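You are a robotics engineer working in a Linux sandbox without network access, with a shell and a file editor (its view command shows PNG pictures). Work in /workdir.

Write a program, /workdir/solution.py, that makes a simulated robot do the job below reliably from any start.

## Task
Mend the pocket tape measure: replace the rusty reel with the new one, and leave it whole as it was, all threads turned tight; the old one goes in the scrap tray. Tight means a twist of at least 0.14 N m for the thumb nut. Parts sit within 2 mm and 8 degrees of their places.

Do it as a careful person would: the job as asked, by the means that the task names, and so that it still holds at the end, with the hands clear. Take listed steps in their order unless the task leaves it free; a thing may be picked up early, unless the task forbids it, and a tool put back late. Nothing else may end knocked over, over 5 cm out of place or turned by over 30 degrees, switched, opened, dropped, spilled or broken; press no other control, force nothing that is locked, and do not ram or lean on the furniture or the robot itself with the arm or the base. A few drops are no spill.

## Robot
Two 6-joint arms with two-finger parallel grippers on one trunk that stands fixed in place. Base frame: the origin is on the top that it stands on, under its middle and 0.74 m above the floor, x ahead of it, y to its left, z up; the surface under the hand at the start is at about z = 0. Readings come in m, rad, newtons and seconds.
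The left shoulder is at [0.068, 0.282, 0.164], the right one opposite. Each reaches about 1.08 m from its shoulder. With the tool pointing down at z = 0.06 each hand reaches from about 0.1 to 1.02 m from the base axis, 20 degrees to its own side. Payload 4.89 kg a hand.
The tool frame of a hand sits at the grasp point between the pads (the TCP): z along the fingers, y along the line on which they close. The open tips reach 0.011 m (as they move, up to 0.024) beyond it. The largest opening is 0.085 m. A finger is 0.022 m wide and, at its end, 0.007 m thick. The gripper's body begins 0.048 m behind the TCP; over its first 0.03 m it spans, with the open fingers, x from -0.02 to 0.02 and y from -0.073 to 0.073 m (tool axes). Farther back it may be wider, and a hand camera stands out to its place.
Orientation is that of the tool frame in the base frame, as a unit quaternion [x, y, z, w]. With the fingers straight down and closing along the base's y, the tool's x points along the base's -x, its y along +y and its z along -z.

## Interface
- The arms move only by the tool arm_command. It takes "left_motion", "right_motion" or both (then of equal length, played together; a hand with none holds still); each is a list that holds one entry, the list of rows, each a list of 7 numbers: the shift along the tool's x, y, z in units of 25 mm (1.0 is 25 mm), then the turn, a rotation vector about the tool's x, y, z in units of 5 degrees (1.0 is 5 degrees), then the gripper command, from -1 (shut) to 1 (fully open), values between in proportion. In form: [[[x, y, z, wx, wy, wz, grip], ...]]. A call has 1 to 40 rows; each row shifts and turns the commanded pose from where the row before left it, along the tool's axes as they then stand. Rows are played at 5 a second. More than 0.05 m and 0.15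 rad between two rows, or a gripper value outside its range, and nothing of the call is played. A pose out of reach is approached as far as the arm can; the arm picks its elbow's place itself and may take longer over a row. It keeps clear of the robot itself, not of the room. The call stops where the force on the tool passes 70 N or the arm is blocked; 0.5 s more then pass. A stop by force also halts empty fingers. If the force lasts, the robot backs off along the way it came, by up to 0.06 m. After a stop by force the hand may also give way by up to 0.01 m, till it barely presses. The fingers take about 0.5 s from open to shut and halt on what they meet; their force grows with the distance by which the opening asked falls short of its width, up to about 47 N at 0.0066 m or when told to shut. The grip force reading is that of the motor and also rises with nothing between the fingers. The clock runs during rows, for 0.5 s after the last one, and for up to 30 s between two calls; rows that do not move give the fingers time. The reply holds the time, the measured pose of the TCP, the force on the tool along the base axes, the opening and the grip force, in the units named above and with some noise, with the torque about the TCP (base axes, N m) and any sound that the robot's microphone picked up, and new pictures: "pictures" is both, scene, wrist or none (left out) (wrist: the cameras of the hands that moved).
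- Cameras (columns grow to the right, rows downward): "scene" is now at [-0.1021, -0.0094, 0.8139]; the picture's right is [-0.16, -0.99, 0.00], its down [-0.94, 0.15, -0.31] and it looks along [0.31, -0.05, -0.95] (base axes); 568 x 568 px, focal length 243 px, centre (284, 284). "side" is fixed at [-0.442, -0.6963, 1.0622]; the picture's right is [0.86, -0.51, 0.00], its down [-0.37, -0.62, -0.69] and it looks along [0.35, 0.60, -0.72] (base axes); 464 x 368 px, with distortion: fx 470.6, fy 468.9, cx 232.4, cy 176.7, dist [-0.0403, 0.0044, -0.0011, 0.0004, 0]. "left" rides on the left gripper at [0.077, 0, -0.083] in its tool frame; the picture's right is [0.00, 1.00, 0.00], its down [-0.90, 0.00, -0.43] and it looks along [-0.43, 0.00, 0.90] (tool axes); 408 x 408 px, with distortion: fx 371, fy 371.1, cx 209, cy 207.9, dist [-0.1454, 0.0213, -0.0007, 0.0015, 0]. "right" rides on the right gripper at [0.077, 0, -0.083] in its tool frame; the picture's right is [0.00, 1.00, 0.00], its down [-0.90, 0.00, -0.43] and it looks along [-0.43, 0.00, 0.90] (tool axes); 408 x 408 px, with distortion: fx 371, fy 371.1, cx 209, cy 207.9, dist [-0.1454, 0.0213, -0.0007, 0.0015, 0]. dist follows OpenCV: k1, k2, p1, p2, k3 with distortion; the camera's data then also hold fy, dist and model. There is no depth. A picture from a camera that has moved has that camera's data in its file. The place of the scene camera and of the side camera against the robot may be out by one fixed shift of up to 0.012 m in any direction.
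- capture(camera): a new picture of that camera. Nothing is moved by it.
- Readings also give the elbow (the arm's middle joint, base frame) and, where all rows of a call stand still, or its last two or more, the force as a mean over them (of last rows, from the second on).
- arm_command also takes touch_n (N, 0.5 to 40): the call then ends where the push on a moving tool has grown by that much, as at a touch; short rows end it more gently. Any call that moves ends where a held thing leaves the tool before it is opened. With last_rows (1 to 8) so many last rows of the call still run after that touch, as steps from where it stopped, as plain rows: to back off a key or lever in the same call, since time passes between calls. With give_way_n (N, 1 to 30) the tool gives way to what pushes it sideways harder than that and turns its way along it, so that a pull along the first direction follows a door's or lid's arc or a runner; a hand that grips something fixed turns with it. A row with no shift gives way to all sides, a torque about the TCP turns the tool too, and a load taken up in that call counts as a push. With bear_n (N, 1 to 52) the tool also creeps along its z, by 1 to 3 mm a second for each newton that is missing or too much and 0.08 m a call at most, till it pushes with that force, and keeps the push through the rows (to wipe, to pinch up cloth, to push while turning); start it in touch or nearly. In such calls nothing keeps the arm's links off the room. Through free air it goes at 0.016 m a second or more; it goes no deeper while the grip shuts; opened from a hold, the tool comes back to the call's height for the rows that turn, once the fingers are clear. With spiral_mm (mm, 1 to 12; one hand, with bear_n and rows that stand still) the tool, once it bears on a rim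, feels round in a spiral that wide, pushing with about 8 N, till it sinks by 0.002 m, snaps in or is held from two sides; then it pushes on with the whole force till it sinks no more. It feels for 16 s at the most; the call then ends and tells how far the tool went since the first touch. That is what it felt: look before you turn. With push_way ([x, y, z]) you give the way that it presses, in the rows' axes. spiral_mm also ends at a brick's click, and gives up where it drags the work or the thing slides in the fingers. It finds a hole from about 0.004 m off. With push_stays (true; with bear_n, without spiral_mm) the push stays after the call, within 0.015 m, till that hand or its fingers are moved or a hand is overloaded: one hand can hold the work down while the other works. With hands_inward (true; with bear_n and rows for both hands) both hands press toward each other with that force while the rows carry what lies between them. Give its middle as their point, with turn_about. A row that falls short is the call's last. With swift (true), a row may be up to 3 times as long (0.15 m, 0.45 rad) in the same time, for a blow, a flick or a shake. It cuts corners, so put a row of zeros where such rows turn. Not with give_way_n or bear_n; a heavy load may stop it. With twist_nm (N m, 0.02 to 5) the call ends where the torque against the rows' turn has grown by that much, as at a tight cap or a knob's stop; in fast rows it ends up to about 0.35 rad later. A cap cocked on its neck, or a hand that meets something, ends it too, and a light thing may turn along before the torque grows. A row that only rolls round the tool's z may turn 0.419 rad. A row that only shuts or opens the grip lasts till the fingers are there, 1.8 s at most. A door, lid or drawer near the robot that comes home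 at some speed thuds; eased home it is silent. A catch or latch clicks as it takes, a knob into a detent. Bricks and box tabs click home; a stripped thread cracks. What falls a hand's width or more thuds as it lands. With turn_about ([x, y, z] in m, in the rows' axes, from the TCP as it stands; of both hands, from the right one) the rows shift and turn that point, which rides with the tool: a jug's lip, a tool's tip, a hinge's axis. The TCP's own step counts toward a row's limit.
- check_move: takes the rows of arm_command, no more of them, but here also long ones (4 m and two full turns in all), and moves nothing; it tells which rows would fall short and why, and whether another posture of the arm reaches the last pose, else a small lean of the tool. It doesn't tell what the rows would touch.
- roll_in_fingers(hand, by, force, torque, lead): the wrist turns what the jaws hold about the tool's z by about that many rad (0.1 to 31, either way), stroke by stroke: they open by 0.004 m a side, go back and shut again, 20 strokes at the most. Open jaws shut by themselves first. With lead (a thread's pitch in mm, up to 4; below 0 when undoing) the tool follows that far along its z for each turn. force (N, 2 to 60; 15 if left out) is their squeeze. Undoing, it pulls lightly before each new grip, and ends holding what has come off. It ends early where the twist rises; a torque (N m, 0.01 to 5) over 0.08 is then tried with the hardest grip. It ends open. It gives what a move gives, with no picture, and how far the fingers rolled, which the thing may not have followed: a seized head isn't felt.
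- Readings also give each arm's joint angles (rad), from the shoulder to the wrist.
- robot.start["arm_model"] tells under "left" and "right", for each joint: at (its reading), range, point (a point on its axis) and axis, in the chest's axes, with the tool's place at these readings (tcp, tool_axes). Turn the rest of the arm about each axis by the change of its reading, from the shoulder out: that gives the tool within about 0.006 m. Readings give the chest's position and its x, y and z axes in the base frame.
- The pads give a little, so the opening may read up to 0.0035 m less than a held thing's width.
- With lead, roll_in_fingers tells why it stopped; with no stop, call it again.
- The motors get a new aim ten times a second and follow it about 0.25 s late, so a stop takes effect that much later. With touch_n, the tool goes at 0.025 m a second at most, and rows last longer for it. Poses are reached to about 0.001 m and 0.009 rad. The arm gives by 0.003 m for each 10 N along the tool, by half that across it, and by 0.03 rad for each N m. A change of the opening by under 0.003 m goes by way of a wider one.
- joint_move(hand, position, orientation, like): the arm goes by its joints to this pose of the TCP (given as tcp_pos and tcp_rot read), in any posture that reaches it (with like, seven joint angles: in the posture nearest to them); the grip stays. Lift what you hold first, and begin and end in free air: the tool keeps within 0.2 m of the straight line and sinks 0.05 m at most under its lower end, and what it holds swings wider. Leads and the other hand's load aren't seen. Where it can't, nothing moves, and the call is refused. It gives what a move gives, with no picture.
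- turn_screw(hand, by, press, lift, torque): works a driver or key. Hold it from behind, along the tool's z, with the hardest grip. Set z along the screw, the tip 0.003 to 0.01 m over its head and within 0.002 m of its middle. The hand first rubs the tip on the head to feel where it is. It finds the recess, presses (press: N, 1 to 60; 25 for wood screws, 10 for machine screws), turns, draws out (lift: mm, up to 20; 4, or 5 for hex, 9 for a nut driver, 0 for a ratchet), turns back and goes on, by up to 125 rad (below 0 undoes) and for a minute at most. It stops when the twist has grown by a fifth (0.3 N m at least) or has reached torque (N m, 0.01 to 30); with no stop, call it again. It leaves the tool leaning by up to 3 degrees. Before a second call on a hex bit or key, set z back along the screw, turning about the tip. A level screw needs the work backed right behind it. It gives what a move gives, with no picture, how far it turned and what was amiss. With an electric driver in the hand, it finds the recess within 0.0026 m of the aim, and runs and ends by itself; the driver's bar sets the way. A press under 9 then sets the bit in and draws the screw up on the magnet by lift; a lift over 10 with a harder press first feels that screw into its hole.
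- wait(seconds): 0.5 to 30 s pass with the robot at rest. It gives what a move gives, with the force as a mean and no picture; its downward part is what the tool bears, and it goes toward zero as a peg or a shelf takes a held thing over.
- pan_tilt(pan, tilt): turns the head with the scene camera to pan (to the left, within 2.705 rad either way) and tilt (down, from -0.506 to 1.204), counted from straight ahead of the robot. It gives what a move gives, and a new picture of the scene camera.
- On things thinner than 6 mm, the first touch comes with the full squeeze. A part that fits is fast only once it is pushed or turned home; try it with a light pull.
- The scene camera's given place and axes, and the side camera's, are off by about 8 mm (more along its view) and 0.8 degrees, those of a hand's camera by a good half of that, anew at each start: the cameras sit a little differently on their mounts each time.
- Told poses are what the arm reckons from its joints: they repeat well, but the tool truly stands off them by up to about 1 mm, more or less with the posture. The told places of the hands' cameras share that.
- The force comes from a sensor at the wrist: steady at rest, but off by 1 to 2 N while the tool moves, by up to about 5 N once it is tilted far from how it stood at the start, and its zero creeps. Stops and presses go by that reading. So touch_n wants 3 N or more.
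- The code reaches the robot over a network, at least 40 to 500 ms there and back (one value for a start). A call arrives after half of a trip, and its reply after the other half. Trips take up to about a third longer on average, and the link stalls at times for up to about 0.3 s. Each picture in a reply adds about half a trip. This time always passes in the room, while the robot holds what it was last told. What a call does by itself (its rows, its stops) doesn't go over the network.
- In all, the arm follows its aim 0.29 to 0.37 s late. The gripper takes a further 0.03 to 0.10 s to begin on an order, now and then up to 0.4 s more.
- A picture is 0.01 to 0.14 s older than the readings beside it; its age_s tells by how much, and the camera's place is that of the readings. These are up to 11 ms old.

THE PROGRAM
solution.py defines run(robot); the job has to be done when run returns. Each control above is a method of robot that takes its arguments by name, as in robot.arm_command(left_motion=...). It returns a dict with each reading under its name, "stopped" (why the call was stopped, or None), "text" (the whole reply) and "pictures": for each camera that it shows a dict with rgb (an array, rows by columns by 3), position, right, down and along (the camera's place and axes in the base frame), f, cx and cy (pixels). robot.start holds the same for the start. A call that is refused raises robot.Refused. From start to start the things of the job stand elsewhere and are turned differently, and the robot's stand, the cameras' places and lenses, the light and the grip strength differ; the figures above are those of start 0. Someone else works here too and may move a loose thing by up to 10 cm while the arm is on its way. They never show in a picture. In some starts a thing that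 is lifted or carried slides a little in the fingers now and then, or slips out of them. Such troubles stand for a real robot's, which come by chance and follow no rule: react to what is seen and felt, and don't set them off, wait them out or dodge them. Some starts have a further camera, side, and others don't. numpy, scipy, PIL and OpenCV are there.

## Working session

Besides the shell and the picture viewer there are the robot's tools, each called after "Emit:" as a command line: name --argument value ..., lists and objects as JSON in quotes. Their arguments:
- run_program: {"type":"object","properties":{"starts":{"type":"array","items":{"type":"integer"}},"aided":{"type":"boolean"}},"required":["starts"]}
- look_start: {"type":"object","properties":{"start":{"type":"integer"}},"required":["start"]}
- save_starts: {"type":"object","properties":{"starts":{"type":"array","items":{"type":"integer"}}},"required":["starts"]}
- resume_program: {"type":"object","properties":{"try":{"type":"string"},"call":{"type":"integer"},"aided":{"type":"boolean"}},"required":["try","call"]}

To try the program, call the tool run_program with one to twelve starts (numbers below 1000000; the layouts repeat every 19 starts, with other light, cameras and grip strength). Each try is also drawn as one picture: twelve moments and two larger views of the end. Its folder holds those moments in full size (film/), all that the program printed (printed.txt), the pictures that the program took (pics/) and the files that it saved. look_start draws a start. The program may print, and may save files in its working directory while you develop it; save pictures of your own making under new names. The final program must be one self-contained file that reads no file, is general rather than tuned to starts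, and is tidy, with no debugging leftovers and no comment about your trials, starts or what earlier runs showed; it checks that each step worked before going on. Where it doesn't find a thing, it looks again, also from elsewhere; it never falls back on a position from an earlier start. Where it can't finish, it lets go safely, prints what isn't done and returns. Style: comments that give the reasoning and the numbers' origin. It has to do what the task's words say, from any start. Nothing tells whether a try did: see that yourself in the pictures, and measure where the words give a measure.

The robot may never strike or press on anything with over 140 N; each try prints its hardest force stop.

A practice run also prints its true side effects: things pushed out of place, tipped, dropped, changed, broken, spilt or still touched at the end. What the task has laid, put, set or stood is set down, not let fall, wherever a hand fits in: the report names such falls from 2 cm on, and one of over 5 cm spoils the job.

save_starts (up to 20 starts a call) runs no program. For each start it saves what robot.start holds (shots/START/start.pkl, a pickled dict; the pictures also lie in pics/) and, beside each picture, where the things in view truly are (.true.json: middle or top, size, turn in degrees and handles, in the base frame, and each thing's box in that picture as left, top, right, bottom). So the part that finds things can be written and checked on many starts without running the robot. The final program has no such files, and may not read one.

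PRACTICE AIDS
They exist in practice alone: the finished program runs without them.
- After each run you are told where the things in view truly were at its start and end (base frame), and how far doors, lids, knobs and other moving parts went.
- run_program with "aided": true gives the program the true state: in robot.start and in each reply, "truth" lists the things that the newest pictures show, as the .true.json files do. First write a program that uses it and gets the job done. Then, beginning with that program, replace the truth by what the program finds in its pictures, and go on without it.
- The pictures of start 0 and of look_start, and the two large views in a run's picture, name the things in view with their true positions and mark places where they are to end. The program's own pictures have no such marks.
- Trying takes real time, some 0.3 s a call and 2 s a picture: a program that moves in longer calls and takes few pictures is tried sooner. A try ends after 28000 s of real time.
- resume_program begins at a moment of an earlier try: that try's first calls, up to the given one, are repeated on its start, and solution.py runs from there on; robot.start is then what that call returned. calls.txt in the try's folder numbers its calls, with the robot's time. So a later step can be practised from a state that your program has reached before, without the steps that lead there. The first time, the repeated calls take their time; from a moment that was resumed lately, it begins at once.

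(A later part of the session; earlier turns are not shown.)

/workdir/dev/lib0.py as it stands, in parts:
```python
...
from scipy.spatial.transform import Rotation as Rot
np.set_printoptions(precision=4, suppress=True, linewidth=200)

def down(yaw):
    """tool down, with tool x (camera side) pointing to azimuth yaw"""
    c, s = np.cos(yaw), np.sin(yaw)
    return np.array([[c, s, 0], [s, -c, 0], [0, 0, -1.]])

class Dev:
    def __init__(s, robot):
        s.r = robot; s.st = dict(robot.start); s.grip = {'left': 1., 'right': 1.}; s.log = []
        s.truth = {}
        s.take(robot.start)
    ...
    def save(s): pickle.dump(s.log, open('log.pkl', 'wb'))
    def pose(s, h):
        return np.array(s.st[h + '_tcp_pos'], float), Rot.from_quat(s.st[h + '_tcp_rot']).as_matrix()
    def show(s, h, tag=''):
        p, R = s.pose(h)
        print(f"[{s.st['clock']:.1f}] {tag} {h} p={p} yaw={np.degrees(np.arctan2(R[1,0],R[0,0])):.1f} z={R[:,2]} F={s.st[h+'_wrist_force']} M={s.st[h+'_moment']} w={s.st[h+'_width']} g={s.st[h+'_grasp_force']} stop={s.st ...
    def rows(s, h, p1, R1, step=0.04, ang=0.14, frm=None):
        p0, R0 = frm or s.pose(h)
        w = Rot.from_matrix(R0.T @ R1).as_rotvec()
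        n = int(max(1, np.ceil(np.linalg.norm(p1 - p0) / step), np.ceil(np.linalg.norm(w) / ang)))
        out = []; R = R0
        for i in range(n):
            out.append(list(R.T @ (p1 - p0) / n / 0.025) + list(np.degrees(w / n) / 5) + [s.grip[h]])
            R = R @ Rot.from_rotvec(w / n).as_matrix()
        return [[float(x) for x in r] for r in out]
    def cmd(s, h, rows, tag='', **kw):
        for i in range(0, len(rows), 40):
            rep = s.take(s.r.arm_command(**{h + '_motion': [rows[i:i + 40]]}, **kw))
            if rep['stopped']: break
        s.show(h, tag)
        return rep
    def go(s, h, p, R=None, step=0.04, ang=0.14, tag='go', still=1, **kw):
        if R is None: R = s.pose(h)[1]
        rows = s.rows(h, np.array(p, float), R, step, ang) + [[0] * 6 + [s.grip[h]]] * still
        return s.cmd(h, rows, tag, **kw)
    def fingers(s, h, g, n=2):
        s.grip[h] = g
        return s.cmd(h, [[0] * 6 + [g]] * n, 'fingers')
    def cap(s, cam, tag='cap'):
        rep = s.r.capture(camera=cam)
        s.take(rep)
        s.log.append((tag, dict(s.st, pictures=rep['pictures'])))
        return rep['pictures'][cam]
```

Emit:
run_program --starts '[4]' --aided true

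```text
start 4: the program ran to its end; ended at 57 s after 25 calls; force stops 0; side effects: none; picture: runs/004_start4/film.png
truly, at the start (base frame, m): tape measure case middle [0.199, 0.024, 0.017], turned -74.0 degrees; new reel middle [0.234, 0.156, 0.009], turned -34.0 degrees; tape measure cover middle [0.199, 0.024, 0.018], turned -74.0 degrees; thumb nut middle [0.198, 0.026, 0.031], turned -74.0 degrees; scrap tray top [0.068, -0.188, 0.004], turned -103.0 degrees; pocket tape measure leaflet middle [0.411, 0.066, 0.133], turned -87.0 degrees
truly, at the end (base frame, m): tape measure case middle [0.2, 0.026, 0.017], turned 28.0 degrees; new reel middle [0.234, 0.156, 0.009], turned -34.0 degrees; tape measure cover middle [0.2, 0.027, 0.018], turned 28.0 degrees; thumb nut middle [0.199, 0.026, 0.032], turned -122.0 degrees; rusty reel middle [0.207, 0.027, 0.012], turned 28.0 degrees; scrap tray top [0.068, -0.188, 0.004], turned -103.0 degrees; pocket tape measure leaflet middle [0.411, 0.066, 0.133], turned -87.0 degrees; refill tray middle [0.096, 0.255, 0.006], turned -109.0 degrees; scrap tray middle [0.068, -0.188, 0.013], turned -103.0 degrees
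 ] F=[0.0, 0.8, 27.0] M=[0.06, 0.18, -0.1] w=0.0195 g=53.8 stop=None
[19.8] turn right p=[0.1991 0.0282 0.0495] yaw=-140.2 z=[ 0.0087  0.0053 -0.9999] F=[-1.3, 0.3, 30.1] M=[0.07, 0.04, -0.1] w=0.0195 g=53.6 stop=None
[21.2] turn right p=[0.1991 0.0282 0.0495] yaw=-134.4 z=[ 0.0066  0.0049 -1.    ] F=[-0.9, 0.3, 30.1] M=[0.07, 0.1, -0.08] w=0.0195 g=54.2 stop=None
[22.7] turn right p=[0.1991 0.0282 0.0495] yaw=-128.0 z=[ 0.0063  0.0053 -1.    ] F=[-0.4, 1.1, 30.5] M=[-0.05, 0.14, -0.08] w=0.0195 g=53.4 stop=None
[24.2] turn right p=[0.1991 0.0282 0.0495] yaw=-122.2 z=[ 0.006   0.0056 -1.    ] F=[-0.8, 0.3, 29.5] M=[0.07, 0.08, -0.1] w=0.0195 g=53.8 stop=None
     [(' case', [0.2, 0.026, 0.017], -68.0), ('cover', [0.2, 0.026, 0.018], -67.0), ('b nut', [0.199, 0.028, 0.031], -25.0)]
[26.6] turn right p=[0.1989 0.0282 0.0495] yaw=-92.3 z=[ 0.003   0.0084 -1.    ] F=[-0.9, 0.7, 29.8] M=[0.01, 0.03, -0.07] w=0.0195 g=53.8 stop=None
[28.5] turn right p=[0.1989 0.0282 0.0495] yaw=-62.3 z=[ 0.0014  0.0062 -1.    ] F=[-3.2, 0.8, 30.3] M=[-0.02, 0.18, -0.08] w=0.0195 g=54.0 stop=None
[30.3] turn right p=[0.199  0.0281 0.0495] yaw=-32.4 z=[-0.0014  0.0025 -1.    ] F=[-0.9, -0.1, 30.4] M=[-0.12, 0.14, -0.07] w=0.0195 g=53.9 stop=None
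     [(' case', [0.201, 0.026, 0.017], -65.0), ('cover', [0.201, 0.026, 0.018], -64.0), ('b nut', [0.2, 0.028, 0.031], 66.0)]
[32.8] bear right p=[0.1984 0.0261 0.0498] yaw=-32.2 z=[ 0.0025  0.0014 -1.    ] F=[0.0, 0.6, 2.9] M=[0.17, 0.01, 0.0] w=0.0195 g=53.7 stop=None
[34.2] go right p=[0.1984 0.0259 0.0499] yaw=-32.2 z=[ 0.0025  0.0014 -1.    ] F=[-0.1, -0.4, 0.5] M=[0.05, -0.01, 0.0] w=0.0195 g=53.5 stop=None
[35.9] fingers right p=[0.1984 0.026  0.0499] yaw=-32.2 z=[ 0.0025  0.0014 -1.    ] F=[-0.4, 0.2, 0.0] M=[-0.01, -0.04, 0.0] w=0.0291 g=0.1 stop=None
     [(' case', [0.2, 0.024, 0.017], -65.0), ('cover', [0.2, 0.024, 0.018], -64.0), ('b nut', [0.199, 0.026, 0.031], 66.0)]
6
right_grasp_force: 0.0
right_joint angles: [0.977, 0.195, 0.0, 2.203, 2.402, 1.569, -2.513]
right_elbow: [0.1001, -0.3479, 0.581]
chest position: [-0.0, 0.0001, 0.1639]
chest axes: [[1.0, 0.0, 0.0], [0.0, 1.0, 0.0], [0.0, 0.0, 1.0]]
head pan, tilt: [-0.136, 1.098]
fingers rolled: -3.002
strokes: 2
[56.2]  right p=[0.1994 0.0267 0.0502] yaw=20.0 z=[ 0.0016  0.0023 -1.    ] F=[0.6, -0.5, 0.1] M=[0.07, 0.08, -0.01] w=0.0296 g=0.0 stop=None
     [(' case', [0.2, 0.026, 0.017], 28.0), ('cover', [0.2, 0.027, 0.018], 28.0), ('b nut', [0.199, 0.026, 0.032], -122.0)]
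```

```bash
cd /workdir/runs/; cd $(ls | tail -1); pwd; cut -c1-600 printed.txt | grep -v '^left_\|^right_\|^chest\|^head'
```

```text
/workdir/runs/004_start4
[1.3] go right p=[ 0.5457 -0.1276  0.3599] yaw=-179.9 z=[ 0.    -0.002 -1.   ] F=[-0.4, -0.1, -0.2] M=[0.02, -0.04, 0.0] w=0.0853 g=0.0 stop=None
[4.5] go right p=[0.1983 0.0261 0.3597] yaw=-170.0 z=[-0.0023  0.0038 -1.    ] F=[0.1, -0.4, 0.2] M=[0.06, 0.01, -0.01] w=0.0853 g=0.0 stop=None
[7.1] go right p=[0.1995 0.0245 0.0799] yaw=-170.0 z=[-0.0023  0.0038 -1.    ] F=[0.5, -0.2, 0.3] M=[0.02, 0.07, -0.01] w=0.0335 g=0.1 stop=None
[9.0] go right p=[0.1978 0.0259 0.0526] yaw=-170.0 z=[ 0.0043 -0.0036 -1.    ] F=[-0.2, 0.2, 0.5] M=[-0.04, -0.03, 0.0] w=0.0335 g=0.0 stop=None
[10.7] fingers right p=[0.1978 0.0259 0.0527] yaw=-170.0 z=[ 0.0063 -0.0035 -1.    ] F=[-0.3, -0.6, 1.1] M=[0.07, -0.06, -0.01] w=0.02 g=53.0 stop=None
[12.8] bear right p=[0.1987 0.0266 0.0494] yaw=-170.0 z=[ 0.0081 -0.0013 -1.    ] F=[-3.0, -3.4, 25.3] M=[-0.06, 0.01, -0.01] w=0.0195 g=53.6 stop=None
clock: 12.8
right joints allow a turn about the tool's z of: [2.094, -3.84]
[14.2] turn right p=[0.1992 0.0273 0.0494] yaw=-164.3 z=[ 0.0062 -0.0012 -1.    ] F=[-1.0, -4.0, 28.1] M=[-0.18, 0.1, -0.08] w=0.0195 g=53.7 stop=None
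[15.7] turn right p=[0.1992 0.0276 0.0494] yaw=-158.4 z=[ 0.0071  0.0054 -1.    ] F=[-1.3, -1.5, 30.6] M=[-0.18, 0.05, -0.08] w=0.0195 g=53.3 stop=None
[17.1] turn right p=[0.1991 0.0281 0.0495] yaw=-152.2 z=[ 0.0058  0.0014 -1.    ] F=[-0.9, -2.0, 28.1] M=[0.04, 0.11, -0.11] w=0.0195 g=54.0 stop=None
[18.4] turn right p=[0.1991 0.0282 0.0495] yaw=-146.4 z=[ 0.0052  0.0037 -1.    ] F=[0.0, 0.8, 27.0] M=[0.06, 0.18, -0.1] w=0.0195 g=53.8 stop=None
[19.8] turn right p=[0.1991 0.0282 0.0495] yaw=-140.2 z=[ 0.0087  0.0053 -0.9999] F=[-1.3, 0.3, 30.1] M=[0.07, 0.04, -0.1] w=0.0195 g=53.6 stop=None
[21.2] turn right p=[0.1991 0.0282 0.0495] yaw=-134.4 z=[ 0.0066  0.0049 -1.    ] F=[-0.9, 0.3, 30.1] M=[0.07, 0.1, -0.08] w=0.0195 g=54.2 stop=None
[22.7] turn right p=[0.1991 0.0282 0.0495] yaw=-128.0 z=[ 0.0063  0.0053 -1.    ] F=[-0.4, 1.1, 30.5] M=[-0.05, 0.14, -0.08] w=0.0195 g=53.4 stop=None
[24.2] turn right p=[0.1991 0.0282 0.0495] yaw=-122.2 z=[ 0.006   0.0056 -1.    ] F=[-0.8, 0.3, 29.5] M=[0.07, 0.08, -0.1] w=0.0195 g=53.8 stop=None
     [(' case', [0.2, 0.026, 0.017], -68.0), ('cover', [0.2, 0.026, 0.018], -67.0), ('b nut', [0.199, 0.028, 0.031], -25.0)]
[26.6] turn right p=[0.1989 0.0282 0.0495] yaw=-92.3 z=[ 0.003   0.0084 -1.    ] F=[-0.9, 0.7, 29.8] M=[0.01, 0.03, -0.07] w=0.0195 g=53.8 stop=None
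[28.5] turn right p=[0.1989 0.0282 0.0495] yaw=-62.3 z=[ 0.0014  0.0062 -1.    ] F=[-3.2, 0.8, 30.3] M=[-0.02, 0.18, -0.08] w=0.0195 g=54.0 stop=None
[30.3] turn right p=[0.199  0.0281 0.0495] yaw=-32.4 z=[-0.0014  0.0025 -1.    ] F=[-0.9, -0.1, 30.4] M=[-0.12, 0.14, -0.07] w=0.0195 g=53.9 stop=None
     [(' case', [0.201, 0.026, 0.017], -65.0), ('cover', [0.201, 0.026, 0.018], -64.0), ('b nut', [0.2, 0.028, 0.031], 66.0)]
[32.8] bear right p=[0.1984 0.0261 0.0498] yaw=-32.2 z=[ 0.0025  0.0014 -1.    ] F=[0.0, 0.6, 2.9] M=[0.17, 0.01, 0.0] w=0.0195 g=53.7 stop=None
[34.2] go right p=[0.1984 0.0259 0.0499] yaw=-32.2 z=[ 0.0025  0.0014 -1.    ] F=[-0.1, -0.4, 0.5] M=[0.05, -0.01, 0.0] w=0.0195 g=53.5 stop=None
[35.9] fingers right p=[0.1984 0.026  0.0499] yaw=-32.2 z=[ 0.0025  0.0014 -1.    ] F=[-0.4, 0.2, 0.0] M=[-0.01, -0.04, 0.0] w=0.0291 g=0.1 stop=None
     [(' case', [0.2, 0.024, 0.017], -65.0), ('cover', [0.2, 0.024, 0.018], -64.0), ('b nut', [0.199, 0.026, 0.031], 66.0)]
6
fingers rolled: -3.002
strokes: 2
[56.2]  right p=[0.1994 0.0267 0.0502] yaw=20.0 z=[ 0.0016  0.0023 -1.    ] F=[0.6, -0.5, 0.1] M=[0.07, 0.08, -0.01] w=0.0296 g=0.0 stop=None
     [(' case', [0.2, 0.026, 0.017], 28.0), ('cover', [0.2, 0.027, 0.018], 28.0), ('b nut', [0.199, 0.026, 0.032], -122.0)]
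```

```bash
cd /workdir/dev; cat > e3.py <<'E'
def run(robot):
    d = Dev(robot)
    n = np.array(d.truth['thumb nut']['centre'])
    exp = 'A' if abs(n[0]-0.198) < .003 else 'B'
    h = 'right'
    p, R = d.pose(h)
    d.go(h, [p[0], p[1], 0.36])
    d.go(h, [n[0], n[1], 0.36], down(np.radians(-170)))
    d.grip[h] = -0.2
    d.go(h, [n[0], n[1], 0.08])
    d.go(h, [n[0], n[1], 0.0535], down(np.radians(-170)), step=0.01)
    d.fingers(h, -1)
    def tr():
        print('    ', [(k[-5:], d.truth[k]['centre'], d.truth[k]['yaw'], d.truth[k]['tilt']) for k in ('tape measure case', 'tape measure cover', 'thumb nut')])
    if exp == 'A':
        for f in (5, 10, 10, 15, 15, 20, 20):
            d.cmd(h, [[0]*6+[-1]]*5, 'bear %d' % f, bear_n=f)
        for i in range(5):
            d.cmd(h, [[0]*5+[0.3,-1]]*2, 'tighten', bear_n=20); tr()
        for i in range(5):
            d.cmd(h, [[0]*5+[0.3,-1]]*2, 'tighten', bear_n=35); tr()
        d.cap(h); tr()
        for i in range(8):
            d.cmd(h, [[0]*5+[-0.3,-1]]*2, 'undo', bear_n=35); tr()
        d.cap(h); tr()
    else:
        d.cmd(h, [[0]*5+[-0.6,-1]]*10, 'break', bear_n=25); tr()
        d.cmd(h, [[0]*6+[-1]]*2, 'bear', bear_n=2)
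        z = 0.0535
        for k in range(6):
            d.fingers(h, -0.3, 1)
            lim = d.st["right joints allow a turn about the tool's z of"]
            m = int((lim[0] - 0.1) / 0.4)
            p, R = d.pose(h)
            d.go(h, [n[0], n[1], z], still=0)
            d.cmd(h, [[0]*5+[4.58, -0.3]]*m, 'back')
            d.fingers(h, -1, 1)
            d.cmd(h, [[0]*5+[-4.58,-1]]*13, 'undo', bear_n=6)
            d.cap(h); tr()
            z += 0.0007
    d.save()
E
cat lib0.py e3.py > ../solution.py
```

```text
(no output)
```

Emit:
run_program --starts '[4,9]' --aided true

```text
start 4: the program ran to its end; ended at 52 s after 32 calls; force stops 0; side effects: tape cover is still touched; tape nut is still touched; picture: runs/005_start4/film.png
truly, at the start (base frame, m): tape measure case middle [0.199, 0.024, 0.017], turned -74.0 degrees; new reel middle [0.234, 0.156, 0.009], turned -34.0 degrees; tape measure cover middle [0.199, 0.024, 0.018], turned -74.0 degrees; thumb nut middle [0.198, 0.026, 0.031], turned -74.0 degrees; scrap tray top [0.068, -0.188, 0.004], turned -103.0 degrees; pocket tape measure leaflet middle [0.411, 0.066, 0.133], turned -87.0 degrees
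truly, at the end (base frame, m): tape measure case middle [0.2, 0.028, 0.016], turned -71.0 degrees; new reel middle [0.234, 0.156, 0.009], turned -34.0 degrees; tape measure cover middle [0.2, 0.028, 0.018], turned -71.0 degrees; thumb nut middle [0.2, 0.029, 0.031], turned -63.0 degrees; rusty reel middle [0.199, 0.021, 0.012], turned -71.0 degrees; scrap tray top [0.068, -0.188, 0.004], turned -103.0 degrees; pocket tape measure leaflet middle [0.411, 0.066, 0.133], turned -87.0 degrees; refill tray middle [0.096, 0.255, 0.006], turned -109.0 degrees; scrap tray middle [0.068, -0.188, 0.013], turned -103.0 degrees
.2, 0.027, 0.016], -77.0, 0), ('cover', [0.2, 0.027, 0.018], -77.0, 0), ('b nut', [0.2, 0.029, 0.031], -86.0, 0)]
[41.0] undo right p=[0.1998 0.0289 0.0493] yaw=162.4 z=[ 0.0043  0.0014 -1.    ] F=[1.2, -0.7, 34.5] M=[-0.1, 0.18, -0.15] w=0.0185 g=53.2 stop=None
     [(' case', [0.2, 0.028, 0.016], -76.0, 0), ('cover', [0.2, 0.028, 0.018], -76.0, 0), ('b nut', [0.2, 0.029, 0.031], -84.0, 0)]
[42.4] undo right p=[0.1997 0.0291 0.0493] yaw=165.7 z=[ 0.0042  0.0015 -1.    ] F=[-1.1, -0.6, 34.9] M=[-0.04, 0.22, -0.14] w=0.0185 g=53.6 stop=None
     [(' case', [0.2, 0.028, 0.016], -75.0, 0), ('cover', [0.2, 0.028, 0.018], -76.0, 0), ('b nut', [0.2, 0.029, 0.031], -81.0, 0)]
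[43.9] undo right p=[0.1998 0.0293 0.0493] yaw=168.5 z=[ 0.0042  0.0016 -1.    ] F=[-1.2, -0.5, 35.1] M=[-0.05, 0.18, -0.11] w=0.0185 g=53.6 stop=None
     [(' case', [0.2, 0.028, 0.016], -75.0, 0), ('cover', [0.2, 0.028, 0.018], -75.0, 0), ('b nut', [0.2, 0.029, 0.031], -78.0, 0)]
[45.4] undo right p=[0.1998 0.0294 0.0493] yaw=171.6 z=[ 0.0043  0.0037 -1.    ] F=[-0.6, 1.8, 34.4] M=[0.02, 0.25, -0.15] w=0.0185 g=53.5 stop=None
     [(' case', [0.2, 0.028, 0.016], -74.0, 0), ('cover', [0.2, 0.028, 0.018], -74.0, 0), ('b nut', [0.2, 0.029, 0.031], -75.0, 0)]
[46.8] undo right p=[0.1998 0.0295 0.0493] yaw=174.5 z=[ 0.0061  0.0017 -1.    ] F=[1.6, -0.8, 34.2] M=[-0.04, 0.21, -0.11] w=0.0185 g=54.0 stop=None
     [(' case', [0.2, 0.028, 0.016], -73.0, 0), ('cover', [0.2, 0.028, 0.018], -73.0, 0), ('b nut', [0.2, 0.029, 0.031], -72.0, 0)]
[48.2] undo right p=[0.1997 0.0294 0.0493] yaw=177.8 z=[ 0.0061  0.0059 -1.    ] F=[-0.8, 2.2, 34.4] M=[-0.03, 0.22, -0.14] w=0.0185 g=53.9 stop=None
     [(' case', [0.2, 0.028, 0.016], -72.0, 0), ('cover', [0.2, 0.028, 0.018], -72.0, 0), ('b nut', [0.2, 0.029, 0.031], -69.0, 0)]
[49.6] undo right p=[0.1998 0.0295 0.0493] yaw=-179.4 z=[ 0.006  0.004 -1.   ] F=[-1.6, -0.5, 34.8] M=[-0.05, 0.15, -0.16] w=0.0185 g=54.4 stop=None
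     [(' case', [0.2, 0.028, 0.016], -72.0, 0), ('cover', [0.2, 0.028, 0.018], -72.0, 0), ('b nut', [0.2, 0.029, 0.031], -66.0, 0)]
[51.1] undo right p=[0.1998 0.0294 0.0493] yaw=-176.4 z=[ 0.0078  0.0062 -0.9999] F=[1.3, 1.4, 36.8] M=[-0.03, 0.2, -0.16] w=0.0185 g=53.7 stop=None
     [(' case', [0.2, 0.028, 0.016], -71.0, 0), ('cover', [0.2, 0.028, 0.018], -71.0, 0), ('b nut', [0.2, 0.029, 0.031], -63.0, 0)]
     [(' case', [0.2, 0.028, 0.016], -71.0, 0), ('cover', [0.2, 0.028, 0.018], -71.0, 0), ('b nut', [0.2, 0.029, 0.031], -63.0, 0)]

start 9: the program ran to its end; ended at 87 s after 43 calls; force stops 0; side effects: tape nut is still touched; picture: runs/005_start9/film.png
truly, at the start (base frame, m): tape measure case middle [0.185, -0.008, 0.017], turned -136.0 degrees; new reel middle [0.235, 0.107, 0.009], turned -138.0 degrees; tape measure cover middle [0.185, -0.008, 0.018], turned -136.0 degrees; thumb nut middle [0.186, -0.007, 0.031], turned -136.0 degrees; scrap tray top [0.177, -0.176, 0.004], turned -64.0 degrees; pocket tape measure leaflet middle [0.436, 0.001, 0.133], turned -93.0 degrees
truly, at the end (base frame, m): tape measure case middle [0.186, -0.008, 0.017], turned -95.0 degrees; new reel middle [0.235, 0.107, 0.009], turned -138.0 degrees; tape measure cover middle [0.187, -0.008, 0.018], turned -96.0 degrees; thumb nut middle [0.187, -0.007, 0.036], turned -135.0 degrees; scrap tray top [0.177, -0.176, 0.004], turned -64.0 degrees; scrap tray middle [0.177, -0.176, 0.013], turned -64.0 degrees; pocket tape measure leaflet middle [0.436, 0.001, 0.133], turned -93.0 degrees; refill tray middle [0.161, 0.254, 0.006], turned -93.0 degrees
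0072  0.0533] yaw=20.5 z=[-0.0016 -0.0023 -1.    ] F=[0.4, -0.5, -0.2] M=[0.06, 0.06, -0.02] w=0.0304 g=0.0 stop=None
[56.6] back right p=[ 0.1856 -0.0069  0.0531] yaw=82.5 z=[-0.003  -0.0026 -1.    ] F=[0.6, 0.3, -0.4] M=[-0.03, 0.08, -0.02] w=0.0304 g=0.2 stop=None
[57.9] fingers right p=[ 0.1857 -0.0069  0.0532] yaw=82.5 z=[-0.0017 -0.0041 -1.    ] F=[0.3, 0.0, 0.4] M=[0.03, 0.02, -0.02] w=0.0183 g=42.5 stop=None
[61.9] undo right p=[ 0.1858 -0.0068  0.054 ] yaw=20.0 z=[-0.0023  0.0016 -1.    ] F=[0.5, 1.3, 5.2] M=[-0.06, 0.05, -0.06] w=0.0183 g=42.5 stop=None
     [(' case', [0.185, -0.008, 0.017], -106.0, 0), ('cover', [0.186, -0.008, 0.018], -106.0, 0), ('b nut', [0.186, -0.007, 0.034], -4.0, 0)]
[64.1] fingers right p=[ 0.1857 -0.0068  0.054 ] yaw=20.1 z=[-0.0039 -0.0007 -1.    ] F=[0.1, -0.1, 0.0] M=[0.01, 0.0, -0.02] w=0.0296 g=0.2 stop=None
[65.2] go right p=[ 0.1857 -0.0068  0.054 ] yaw=20.1 z=[-0.0039 -0.0007 -1.    ] F=[0.2, 0.1, -0.2] M=[-0.02, 0.0, -0.02] w=0.0296 g=0.0 stop=None
[68.7] back right p=[ 0.1858 -0.0074  0.0539] yaw=82.5 z=[-0.0043 -0.0011 -1.    ] F=[0.8, -0.1, -0.2] M=[0.02, 0.1, -0.02] w=0.0296 g=0.0 stop=None
[70.0] fingers right p=[ 0.1859 -0.0074  0.0539] yaw=82.5 z=[-0.0043 -0.0011 -1.    ] F=[0.4, -0.6, -0.3] M=[0.08, 0.05, -0.02] w=0.02 g=42.8 stop=None
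[73.9] undo right p=[ 0.1861 -0.007   0.0546] yaw=20.2 z=[-0.0004  0.002  -1.    ] F=[-0.4, -1.4, 5.7] M=[0.03, -0.01, -0.03] w=0.02 g=42.9 stop=None
     [(' case', [0.186, -0.008, 0.017], -102.0, 0), ('cover', [0.187, -0.008, 0.018], -102.0, 0), ('b nut', [0.187, -0.007, 0.035], -66.0, 0)]
[76.1] fingers right p=[ 0.1861 -0.0069  0.0546] yaw=20.2 z=[-0.0004  0.002  -1.    ] F=[-0.1, -0.5, -0.1] M=[0.09, -0.02, 0.0] w=0.0296 g=0.1 stop=None
[77.3] go right p=[ 0.1858 -0.0081  0.0545] yaw=20.2 z=[-0.0004  0.002  -1.    ] F=[-0.1, -0.1, 0.2] M=[0.04, -0.02, 0.0] w=0.0296 g=0.0 stop=None
[80.8] back right p=[ 0.186  -0.0081  0.0544] yaw=82.7 z=[-0.0043 -0.0011 -1.    ] F=[-0.1, -0.5, 0.5] M=[0.07, 0.0, -0.01] w=0.0296 g=0.1 stop=None
[82.0] fingers right p=[ 0.186  -0.008   0.0545] yaw=82.8 z=[-0.0028  0.0002 -1.    ] F=[-0.4, 0.0, 0.5] M=[0.01, -0.05, 0.0] w=0.0191 g=42.8 stop=None
[86.0] undo right p=[ 0.1856 -0.0074  0.0551] yaw=20.1 z=[-0.0016 -0.0023 -1.    ] F=[-0.4, -1.0, 6.4] M=[-0.03, -0.01, -0.03] w=0.0188 g=42.9 stop=None
     [(' case', [0.186, -0.008, 0.017], -95.0, 0), ('cover', [0.187, -0.008, 0.018], -96.0, 0), ('b nut', [0.187, -0.007, 0.036], -135.0, 0)]
```

```bash
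cd /workdir/runs/; for r in $(ls | tail -2); do echo $r; ls -l --time-style=full-iso $r/printed.txt; cut -c1-600 $r/printed.txt | tail -n +4 | sed 's/z=\[[^]]*\]//'; done
```

```text
005_start4
-rw-r--r-- 1 agent agent 7200 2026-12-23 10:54:48.600810461 +0000 005_start4/printed.txt
[9.0] go right p=[0.1983 0.026  0.0536] yaw=-170.0  F=[-0.3, 0.3, 0.5] M=[-0.05, -0.03, 0.0] w=0.0335 g=0.0 stop=None
[10.7] fingers right p=[0.1983 0.026  0.0538] yaw=-170.0  F=[-0.4, -0.5, 1.1] M=[0.05, -0.07, -0.01] w=0.02 g=53.0 stop=None
[12.8] bear 5 right p=[0.1983 0.0261 0.0538] yaw=-170.0  F=[-0.6, -0.6, 3.1] M=[0.01, -0.04, 0.01] w=0.02 g=53.5 stop=None
[14.8] bear 10 right p=[0.1985 0.0264 0.0537] yaw=-169.9  F=[-1.4, -2.4, 10.8] M=[-0.04, 0.03, 0.01] w=0.02 g=54.4 stop=None
[16.8] bear 10 right p=[0.1985 0.0267 0.0539] yaw=-170.0  F=[1.2, -2.1, 8.3] M=[-0.05, -0.03, 0.02] w=0.02 g=53.5 stop=None
[18.8] bear 15 right p=[0.1986 0.0268 0.0539] yaw=-170.0  F=[-1.3, 0.0, 13.6] M=[-0.08, 0.04, -0.01] w=0.02 g=53.5 stop=None
[20.8] bear 15 right p=[0.1986 0.0269 0.0539] yaw=-170.0  F=[-2.6, -1.2, 16.3] M=[0.0, -0.07, -0.01] w=0.02 g=53.3 stop=None
[22.8] bear 20 right p=[0.1986 0.0271 0.0539] yaw=-170.0  F=[-0.1, -2.4, 18.4] M=[0.03, -0.05, 0.0] w=0.02 g=54.2 stop=None
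[24.9] bear 20 right p=[0.1987 0.0272 0.0535] yaw=-170.0  F=[0.2, -2.4, 18.5] M=[0.02, 0.0, 0.01] w=0.02 g=53.5 stop=None
[26.3] tighten right p=[0.1988 0.0274 0.053 ] yaw=-172.9  F=[0.4, -2.3, 17.8] M=[0.07, -0.06, 0.01] w=0.0195 g=53.7 stop=None
     [(' case', [0.199, 0.026, 0.017], -74.0, 0), ('cover', [0.199, 0.026, 0.018], -74.0, 0), ('b nut', [0.199, 0.027, 0.031], -74.0, 0)]
[27.7] tighten right p=[0.1987 0.0276 0.0524] yaw=-176.0  F=[0.6, -1.6, 17.1] M=[0.03, -0.01, -0.05] w=0.0195 g=53.3 stop=None
     [(' case', [0.199, 0.026, 0.017], -74.0, 0), ('cover', [0.199, 0.026, 0.018], -74.0, 0), ('b nut', [0.199, 0.027, 0.031], -74.0, 0)]
[29.1] tighten right p=[0.1988 0.0275 0.0517] yaw=-179.3  F=[-0.1, -2.9, 17.7] M=[0.04, -0.01, -0.14] w=0.0192 g=53.3 stop=None
     [(' case', [0.199, 0.026, 0.017], -73.0, 0), ('cover', [0.199, 0.026, 0.018], -73.0, 0), ('b nut', [0.199, 0.027, 0.031], -73.0, 0)]
[30.6] tighten right p=[0.1989 0.0279 0.051 ] yaw=177.8  F=[1.1, 0.2, 16.6] M=[0.1, 0.02, -0.01] w=0.0187 g=53.6 stop=None
     [(' case', [0.199, 0.026, 0.017], -73.0, 0), ('cover', [0.199, 0.026, 0.018], -73.0, 0), ('b nut', [0.199, 0.027, 0.031], -72.0, 0)]
[32.0] tighten right p=[0.1988 0.0278 0.0507] yaw=175.2  F=[0.1, -0.6, 19.2] M=[0.07, -0.01, 0.11] w=0.0185 g=53.6 stop=None
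     [(' case', [0.199, 0.026, 0.017], -73.0, 0), ('cover', [0.199, 0.026, 0.018], -73.0, 0), ('b nut', [0.199, 0.027, 0.031], -72.0, 0)]
[33.4] tighten right p=[0.199  0.0277 0.0495] yaw=172.3  F=[-1.2, -3.2, 33.7] M=[-0.19, 0.14, 0.11] w=0.0185 g=53.4 stop=None
     [(' case', [0.199, 0.026, 0.016], -74.0, 0), ('cover', [0.199, 0.026, 0.018], -74.0, 0), ('b nut', [0.199, 0.028, 0.031], -74.0, 0)]
[34.8] tighten right p=[0.1991 0.0279 0.0494] yaw=169.3  F=[-1.2, -3.3, 35.4] M=[-0.27, 0.22, 0.13] w=0.0185 g=53.6 stop=None
     [(' case', [0.199, 0.027, 0.016], -74.0, 0), ('cover', [0.199, 0.027, 0.018], -74.0, 0), ('b nut', [0.199, 0.028, 0.031], -77.0, 0)]
[36.3] tighten right p=[0.1993 0.0281 0.0494] yaw=166.6  F=[-1.8, -3.4, 35.5] M=[-0.24, 0.13, 0.14] w=0.0185 g=53.5 stop=None
     [(' case', [0.2, 0.027, 0.016], -75.0, 0), ('cover', [0.2, 0.027, 0.018], -75.0, 0), ('b nut', [0.199, 0.028, 0.031], -80.0, 0)]
[37.7] tighten right p=[0.1995 0.0285 0.0493] yaw=163.4  F=[-1.5, -3.5, 35.5] M=[-0.09, 0.18, 0.17] w=0.0185 g=53.6 stop=None
     [(' case', [0.2, 0.027, 0.016], -76.0, 0), ('cover', [0.2, 0.027, 0.018], -76.0, 0), ('b nut', [0.199, 0.028, 0.031], -83.0, 0)]
[39.1] tighten right p=[0.1998 0.0286 0.0493] yaw=160.4  F=[-1.8, -3.4, 35.4] M=[-0.09, 0.11, 0.17] w=0.0185 g=53.5 stop=None
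     [(' case', [0.2, 0.027, 0.016], -77.0, 0), ('cover', [0.2, 0.027, 0.018], -77.0, 0), ('b nut', [0.2, 0.029, 0.031], -86.0, 0)]
     [(' case', [0.2, 0.027, 0.016], -77.0, 0), ('cover', [0.2, 0.027, 0.018], -77.0, 0), ('b nut', [0.2, 0.029, 0.031], -86.0, 0)]
[41.0] undo right p=[0.1998 0.0289 0.0493] yaw=162.4  F=[1.2, -0.7, 34.5] M=[-0.1, 0.18, -0.15] w=0.0185 g=53.2 stop=None
     [(' case', [0.2, 0.028, 0.016], -76.0, 0), ('cover', [0.2, 0.028, 0.018], -76.0, 0), ('b nut', [0.2, 0.029, 0.031], -84.0, 0)]
[42.4] undo right p=[0.1997 0.0291 0.0493] yaw=165.7  F=[-1.1, -0.6, 34.9] M=[-0.04, 0.22, -0.14] w=0.0185 g=53.6 stop=None
     [(' case', [0.2, 0.028, 0.016], -75.0, 0), ('cover', [0.2, 0.028, 0.018], -76.0, 0), ('b nut', [0.2, 0.029, 0.031], -81.0, 0)]
[43.9] undo right p=[0.1998 0.0293 0.0493] yaw=168.5  F=[-1.2, -0.5, 35.1] M=[-0.05, 0.18, -0.11] w=0.0185 g=53.6 stop=None
     [(' case', [0.2, 0.028, 0.016], -75.0, 0), ('cover', [0.2, 0.028, 0.018], -75.0, 0), ('b nut', [0.2, 0.029, 0.031], -78.0, 0)]
[45.4] undo right p=[0.1998 0.0294 0.0493] yaw=171.6  F=[-0.6, 1.8, 34.4] M=[0.02, 0.25, -0.15] w=0.0185 g=53.5 stop=None
     [(' case', [0.2, 0.028, 0.016], -74.0, 0), ('cover', [0.2, 0.028, 0.018], -74.0, 0), ('b nut', [0.2, 0.029, 0.031], -75.0, 0)]
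[46.8] undo right p=[0.1998 0.0295 0.0493] yaw=174.5  F=[1.6, -0.8, 34.2] M=[-0.04, 0.21, -0.11] w=0.0185 g=54.0 stop=None
     [(' case', [0.2, 0.028, 0.016], -73.0, 0), ('cover', [0.2, 0.028, 0.018], -73.0, 0), ('b nut', [0.2, 0.029, 0.031], -72.0, 0)]
[48.2] undo right p=[0.1997 0.0294 0.0493] yaw=177.8  F=[-0.8, 2.2, 34.4] M=[-0.03, 0.22, -0.14] w=0.0185 g=53.9 stop=None
     [(' case', [0.2, 0.028, 0.016], -72.0, 0), ('cover', [0.2, 0.028, 0.018], -72.0, 0), ('b nut', [0.2, 0.029, 0.031], -69.0, 0)]
[49.6] undo right p=[0.1998 0.0295 0.0493] yaw=-179.4  F=[-1.6, -0.5, 34.8] M=[-0.05, 0.15, -0.16] w=0.0185 g=54.4 stop=None
     [(' case', [0.2, 0.028, 0.016], -72.0, 0), ('cover', [0.2, 0.028, 0.018], -72.0, 0), ('b nut', [0.2, 0.029, 0.031], -66.0, 0)]
[51.1] undo right p=[0.1998 0.0294 0.0493] yaw=-176.4  F=[1.3, 1.4, 36.8] M=[-0.03, 0.2, -0.16] w=0.0185 g=53.7 stop=None
     [(' case', [0.2, 0.028, 0.016], -71.0, 0), ('cover', [0.2, 0.028, 0.018], -71.0, 0), ('b nut', [0.2, 0.029, 0.031], -63.0, 0)]
     [(' case', [0.2, 0.028, 0.016], -71.0, 0), ('cover', [0.2, 0.028, 0.018], -71.0, 0), ('b nut', [0.2, 0.029, 0.031], -63.0, 0)]
005_start9
-rw-r--r-- 1 agent agent 6527 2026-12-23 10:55:14.364811693 +0000 005_start9/printed.txt
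[10.1] go right p=[ 0.1856 -0.0064  0.0534] yaw=-170.1  F=[0.2, -0.1, 0.0] M=[0.02, 0.01, 0.0] w=0.0339 g=0.0 stop=None
[11.7] fingers right p=[ 0.1856 -0.0064  0.0534] yaw=-170.1  F=[-0.2, 0.0, -0.2] M=[-0.02, -0.03, -0.01] w=0.0197 g=42.5 stop=None
[14.6] break right p=[ 0.1866 -0.0059  0.0499] yaw=-140.2  F=[-2.0, -1.9, 22.7] M=[0.02, 0.03, -0.05] w=0.0183 g=42.6 stop=None
     [(' case', [0.185, -0.007, 0.017], -135.0, 0), ('cover', [0.185, -0.007, 0.018], -135.0, 0), ('b nut', [0.186, -0.006, 0.031], -119.0, 0)]
[15.9] bear right p=[ 0.1866 -0.0064  0.0501] yaw=-140.1  F=[0.5, 0.5, 3.7] M=[0.09, 0.0, -0.01] w=0.0183 g=43.2 stop=None
[17.2] fingers right p=[ 0.1862 -0.007   0.049 ] yaw=-140.1  F=[0.1, -0.3, 0.1] M=[0.04, 0.02, -0.01] w=0.0296 g=0.1 stop=None
[18.3] go right p=[ 0.1852 -0.0068  0.0542] yaw=-140.1  F=[-0.1, 0.5, 0.2] M=[-0.08, -0.02, -0.02] w=0.0296 g=0.0 stop=None
[20.5] back right p=[ 0.1856 -0.0067  0.0538] yaw=82.6  F=[0.5, -0.3, -0.4] M=[0.05, 0.05, 0.0] w=0.0296 g=0.0 stop=None
[21.9] fingers right p=[ 0.1855 -0.0068  0.0539] yaw=82.7  F=[0.2, -0.2, 0.1] M=[0.02, 0.06, 0.0] w=0.0183 g=42.3 stop=None
[25.7] undo right p=[ 0.1855 -0.0064  0.0546] yaw=20.2  F=[-0.3, -1.9, 6.2] M=[0.04, 0.06, -0.05] w=0.0183 g=43.2 stop=None
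     [(' case', [0.185, -0.007, 0.017], -125.0, 0), ('cover', [0.185, -0.007, 0.018], -125.0, 0), ('b nut', [0.186, -0.006, 0.032], 179.0, 0)]
[27.9] fingers right p=[ 0.1856 -0.0063  0.0546] yaw=20.4  F=[0.2, -0.5, 0.4] M=[0.09, 0.02, -0.02] w=0.0296 g=0.0 stop=None
[29.1] go right p=[ 0.1861 -0.0074  0.0516] yaw=20.4  F=[0.0, 0.2, 0.7] M=[-0.03, 0.0, -0.02] w=0.0296 g=0.1 stop=None
[32.6] back right p=[ 0.1863 -0.0073  0.0514] yaw=82.7  F=[0.2, 0.7, -0.3] M=[-0.11, 0.02, 0.01] w=0.0296 g=0.0 stop=None
[33.9] fingers right p=[ 0.1863 -0.0074  0.0515] yaw=82.8  F=[0.1, 0.5, 0.3] M=[-0.12, 0.04, -0.02] w=0.02 g=43.0 stop=None
[37.9] undo right p=[ 0.1864 -0.0073  0.0523] yaw=20.4  F=[0.1, -1.7, 5.6] M=[0.04, 0.03, -0.05] w=0.02 g=43.2 stop=None
     [(' case', [0.187, -0.008, 0.017], -116.0, 0), ('cover', [0.186, -0.008, 0.018], -116.0, 0), ('b nut', [0.187, -0.007, 0.033], 117.0, 0)]
[39.9] fingers right p=[ 0.1864 -0.0073  0.0523] yaw=20.4  F=[0.3, -0.2, 0.2] M=[0.04, 0.03, 0.0] w=0.0296 g=0.1 stop=None
[41.1] go right p=[ 0.1864 -0.0073  0.0523] yaw=20.4  F=[0.7, -0.1, 0.5] M=[0.03, 0.09, 0.0] w=0.0296 g=0.1 stop=None
[44.6] back right p=[ 0.1857 -0.0073  0.0525] yaw=82.7  F=[-0.6, -0.3, 0.3] M=[0.05, -0.09, -0.01] w=0.0296 g=0.0 stop=None
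[45.9] fingers right p=[ 0.1857 -0.0074  0.0526] yaw=82.8  F=[-0.1, -0.5, 0.8] M=[0.02, -0.01, -0.01] w=0.0197 g=42.3 stop=None
[49.8] undo right p=[ 0.186  -0.0073  0.0533] yaw=20.4  F=[-0.4, -1.1, 5.4] M=[-0.01, 0.06, -0.02] w=0.0197 g=42.2 stop=None
     [(' case', [0.186, -0.008, 0.017], -109.0, 0), ('cover', [0.186, -0.008, 0.018], -109.0, 0), ('b nut', [0.187, -0.007, 0.033], 53.0, 0)]
[51.9] fingers right p=[ 0.1861 -0.0072  0.0533] yaw=20.5  F=[0.5, -0.7, -0.2] M=[0.09, 0.07, -0.02] w=0.0304 g=0.0 stop=None
[53.0] go right p=[ 0.1861 -0.0072  0.0533] yaw=20.5  F=[0.4, -0.5, -0.2] M=[0.06, 0.06, -0.02] w=0.0304 g=0.0 stop=None
[56.6] back right p=[ 0.1856 -0.0069  0.0531] yaw=82.5  F=[0.6, 0.3, -0.4] M=[-0.03, 0.08, -0.02] w=0.0304 g=0.2 stop=None
[57.9] fingers right p=[ 0.1857 -0.0069  0.0532] yaw=82.5  F=[0.3, 0.0, 0.4] M=[0.03, 0.02, -0.02] w=0.0183 g=42.5 stop=None
[61.9] undo right p=[ 0.1858 -0.0068  0.054 ] yaw=20.0  F=[0.5, 1.3, 5.2] M=[-0.06, 0.05, -0.06] w=0.0183 g=42.5 stop=None
     [(' case', [0.185, -0.008, 0.017], -106.0, 0), ('cover', [0.186, -0.008, 0.018], -106.0, 0), ('b nut', [0.186, -0.007, 0.034], -4.0, 0)]
[64.1] fingers right p=[ 0.1857 -0.0068  0.054 ] yaw=20.1  F=[0.1, -0.1, 0.0] M=[0.01, 0.0, -0.02] w=0.0296 g=0.2 stop=None
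[65.2] go right p=[ 0.1857 -0.0068  0.054 ] yaw=20.1  F=[0.2, 0.1, -0.2] M=[-0.02, 0.0, -0.02] w=0.0296 g=0.0 stop=None
[68.7] back right p=[ 0.1858 -0.0074  0.0539] yaw=82.5  F=[0.8, -0.1, -0.2] M=[0.02, 0.1, -0.02] w=0.0296 g=0.0 stop=None
[70.0] fingers right p=[ 0.1859 -0.0074  0.0539] yaw=82.5  F=[0.4, -0.6, -0.3] M=[0.08, 0.05, -0.02] w=0.02 g=42.8 stop=None
[73.9] undo right p=[ 0.1861 -0.007   0.0546] yaw=20.2  F=[-0.4, -1.4, 5.7] M=[0.03, -0.01, -0.03] w=0.02 g=42.9 stop=None
     [(' case', [0.186, -0.008, 0.017], -102.0, 0), ('cover', [0.187, -0.008, 0.018], -102.0, 0), ('b nut', [0.187, -0.007, 0.035], -66.0, 0)]
[76.1] fingers right p=[ 0.1861 -0.0069  0.0546] yaw=20.2  F=[-0.1, -0.5, -0.1] M=[0.09, -0.02, 0.0] w=0.0296 g=0.1 stop=None
[77.3] go right p=[ 0.1858 -0.0081  0.0545] yaw=20.2  F=[-0.1, -0.1, 0.2] M=[0.04, -0.02, 0.0] w=0.0296 g=0.0 stop=None
[80.8] back right p=[ 0.186  -0.0081  0.0544] yaw=82.7  F=[-0.1, -0.5, 0.5] M=[0.07, 0.0, -0.01] w=0.0296 g=0.1 stop=None
[82.0] fingers right p=[ 0.186  -0.008   0.0545] yaw=82.8  F=[-0.4, 0.0, 0.5] M=[0.01, -0.05, 0.0] w=0.0191 g=42.8 stop=None
[86.0] undo right p=[ 0.1856 -0.0074  0.0551] yaw=20.1  F=[-0.4, -1.0, 6.4] M=[-0.03, -0.01, -0.03] w=0.0188 g=42.9 stop=None
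     [(' case', [0.186, -0.008, 0.017], -95.0, 0), ('cover', [0.187, -0.008, 0.018], -96.0, 0), ('b nut', [0.187, -0.007, 0.036], -135.0, 0)]
```

```bash
cd /workdir/dev; python3 - <<'E'
s=open('lib0.py').read()
a=s.index("        print(f\"[{s.st['clock']"); b=s.index("    def rows")
s=s[:a]+'''        t = s.truth
        tr = ' '.join(f"{k[-4:]}:{t[k]['yaw']:.0f}/{t[k]['centre'][2]*1000:.0f}" for k in s.watch if k in t)
        print(f"[{s.st['clock']:.0f}] {tag} {h[0]} {p*1000} y{np.degrees(np.arctan2(R[1,0],R[0,0])):.1f} F{s.st[h+'_wrist_force']} Mz{s.st[h+'_moment'][2]} w{s.st[h+'_width']*1000:.1f} {tr} {s.st.get('stopped') or ''}")
'''+s[b:]
s=s.replace("s.truth = {}","s.truth = {}; s.watch = ['tape measure case', 'thumb nut']")
s=s.replace("precision=4","precision=1")
open('lib0.py','w').write(s)
E
cat > e4.py <<'E'
def run(robot):
    d = Dev(robot)
    n = np.array(d.truth['thumb nut']['centre'])
    exp = 'A' if abs(n[0]-0.198) < .003 else 'B'
    h = 'right'
    p, R = d.pose(h)
    y = d.truth['thumb nut']['yaw']
    y = y + 45 * round((-110 - y) / 45)
    d.go(h, [p[0], p[1], 0.36])
    d.go(h, [n[0], n[1], 0.36], down(np.radians(y)))
    d.grip[h] = -0.2
    d.go(h, [n[0], n[1], 0.08])
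    d.go(h, [n[0], n[1], 0.054], down(np.radians(y)), step=0.01)
    d.fingers(h, -1)
    if exp == 'A':
        d.cmd(h, [[0]*6+[-1]]*3, 'bear', bear_n=13)
        for i in range(12):
            d.cmd(h, [[0]*5+[-0.6,-1]], 'undo', bear_n=13)
        for i in range(24):
            d.cmd(h, [[0]*5+[0.6,-1]], 'tighten', bear_n=13)
        for i in range(8):
            d.cmd(h, [[0]*5+[-0.6,-1]], 'undo', bear_n=13)
    else:
        d.cmd(h, [[0]*6+[-1]]*3, 'bear', bear_n=50)
        for i in range(8):
            d.cmd(h, [[0]*5+[-1.2,-1]], 'undo', bear_n=50)
        for i in range(26):
            d.cmd(h, [[0]*5+[1,-1]], 'tighten', bear_n=50)
            if 'crack' in d.st['text']: print(d.st['text'][-200:])
    d.save()
E
cat lib0.py e4.py > ../solution.py
```

```text
(no output)
```

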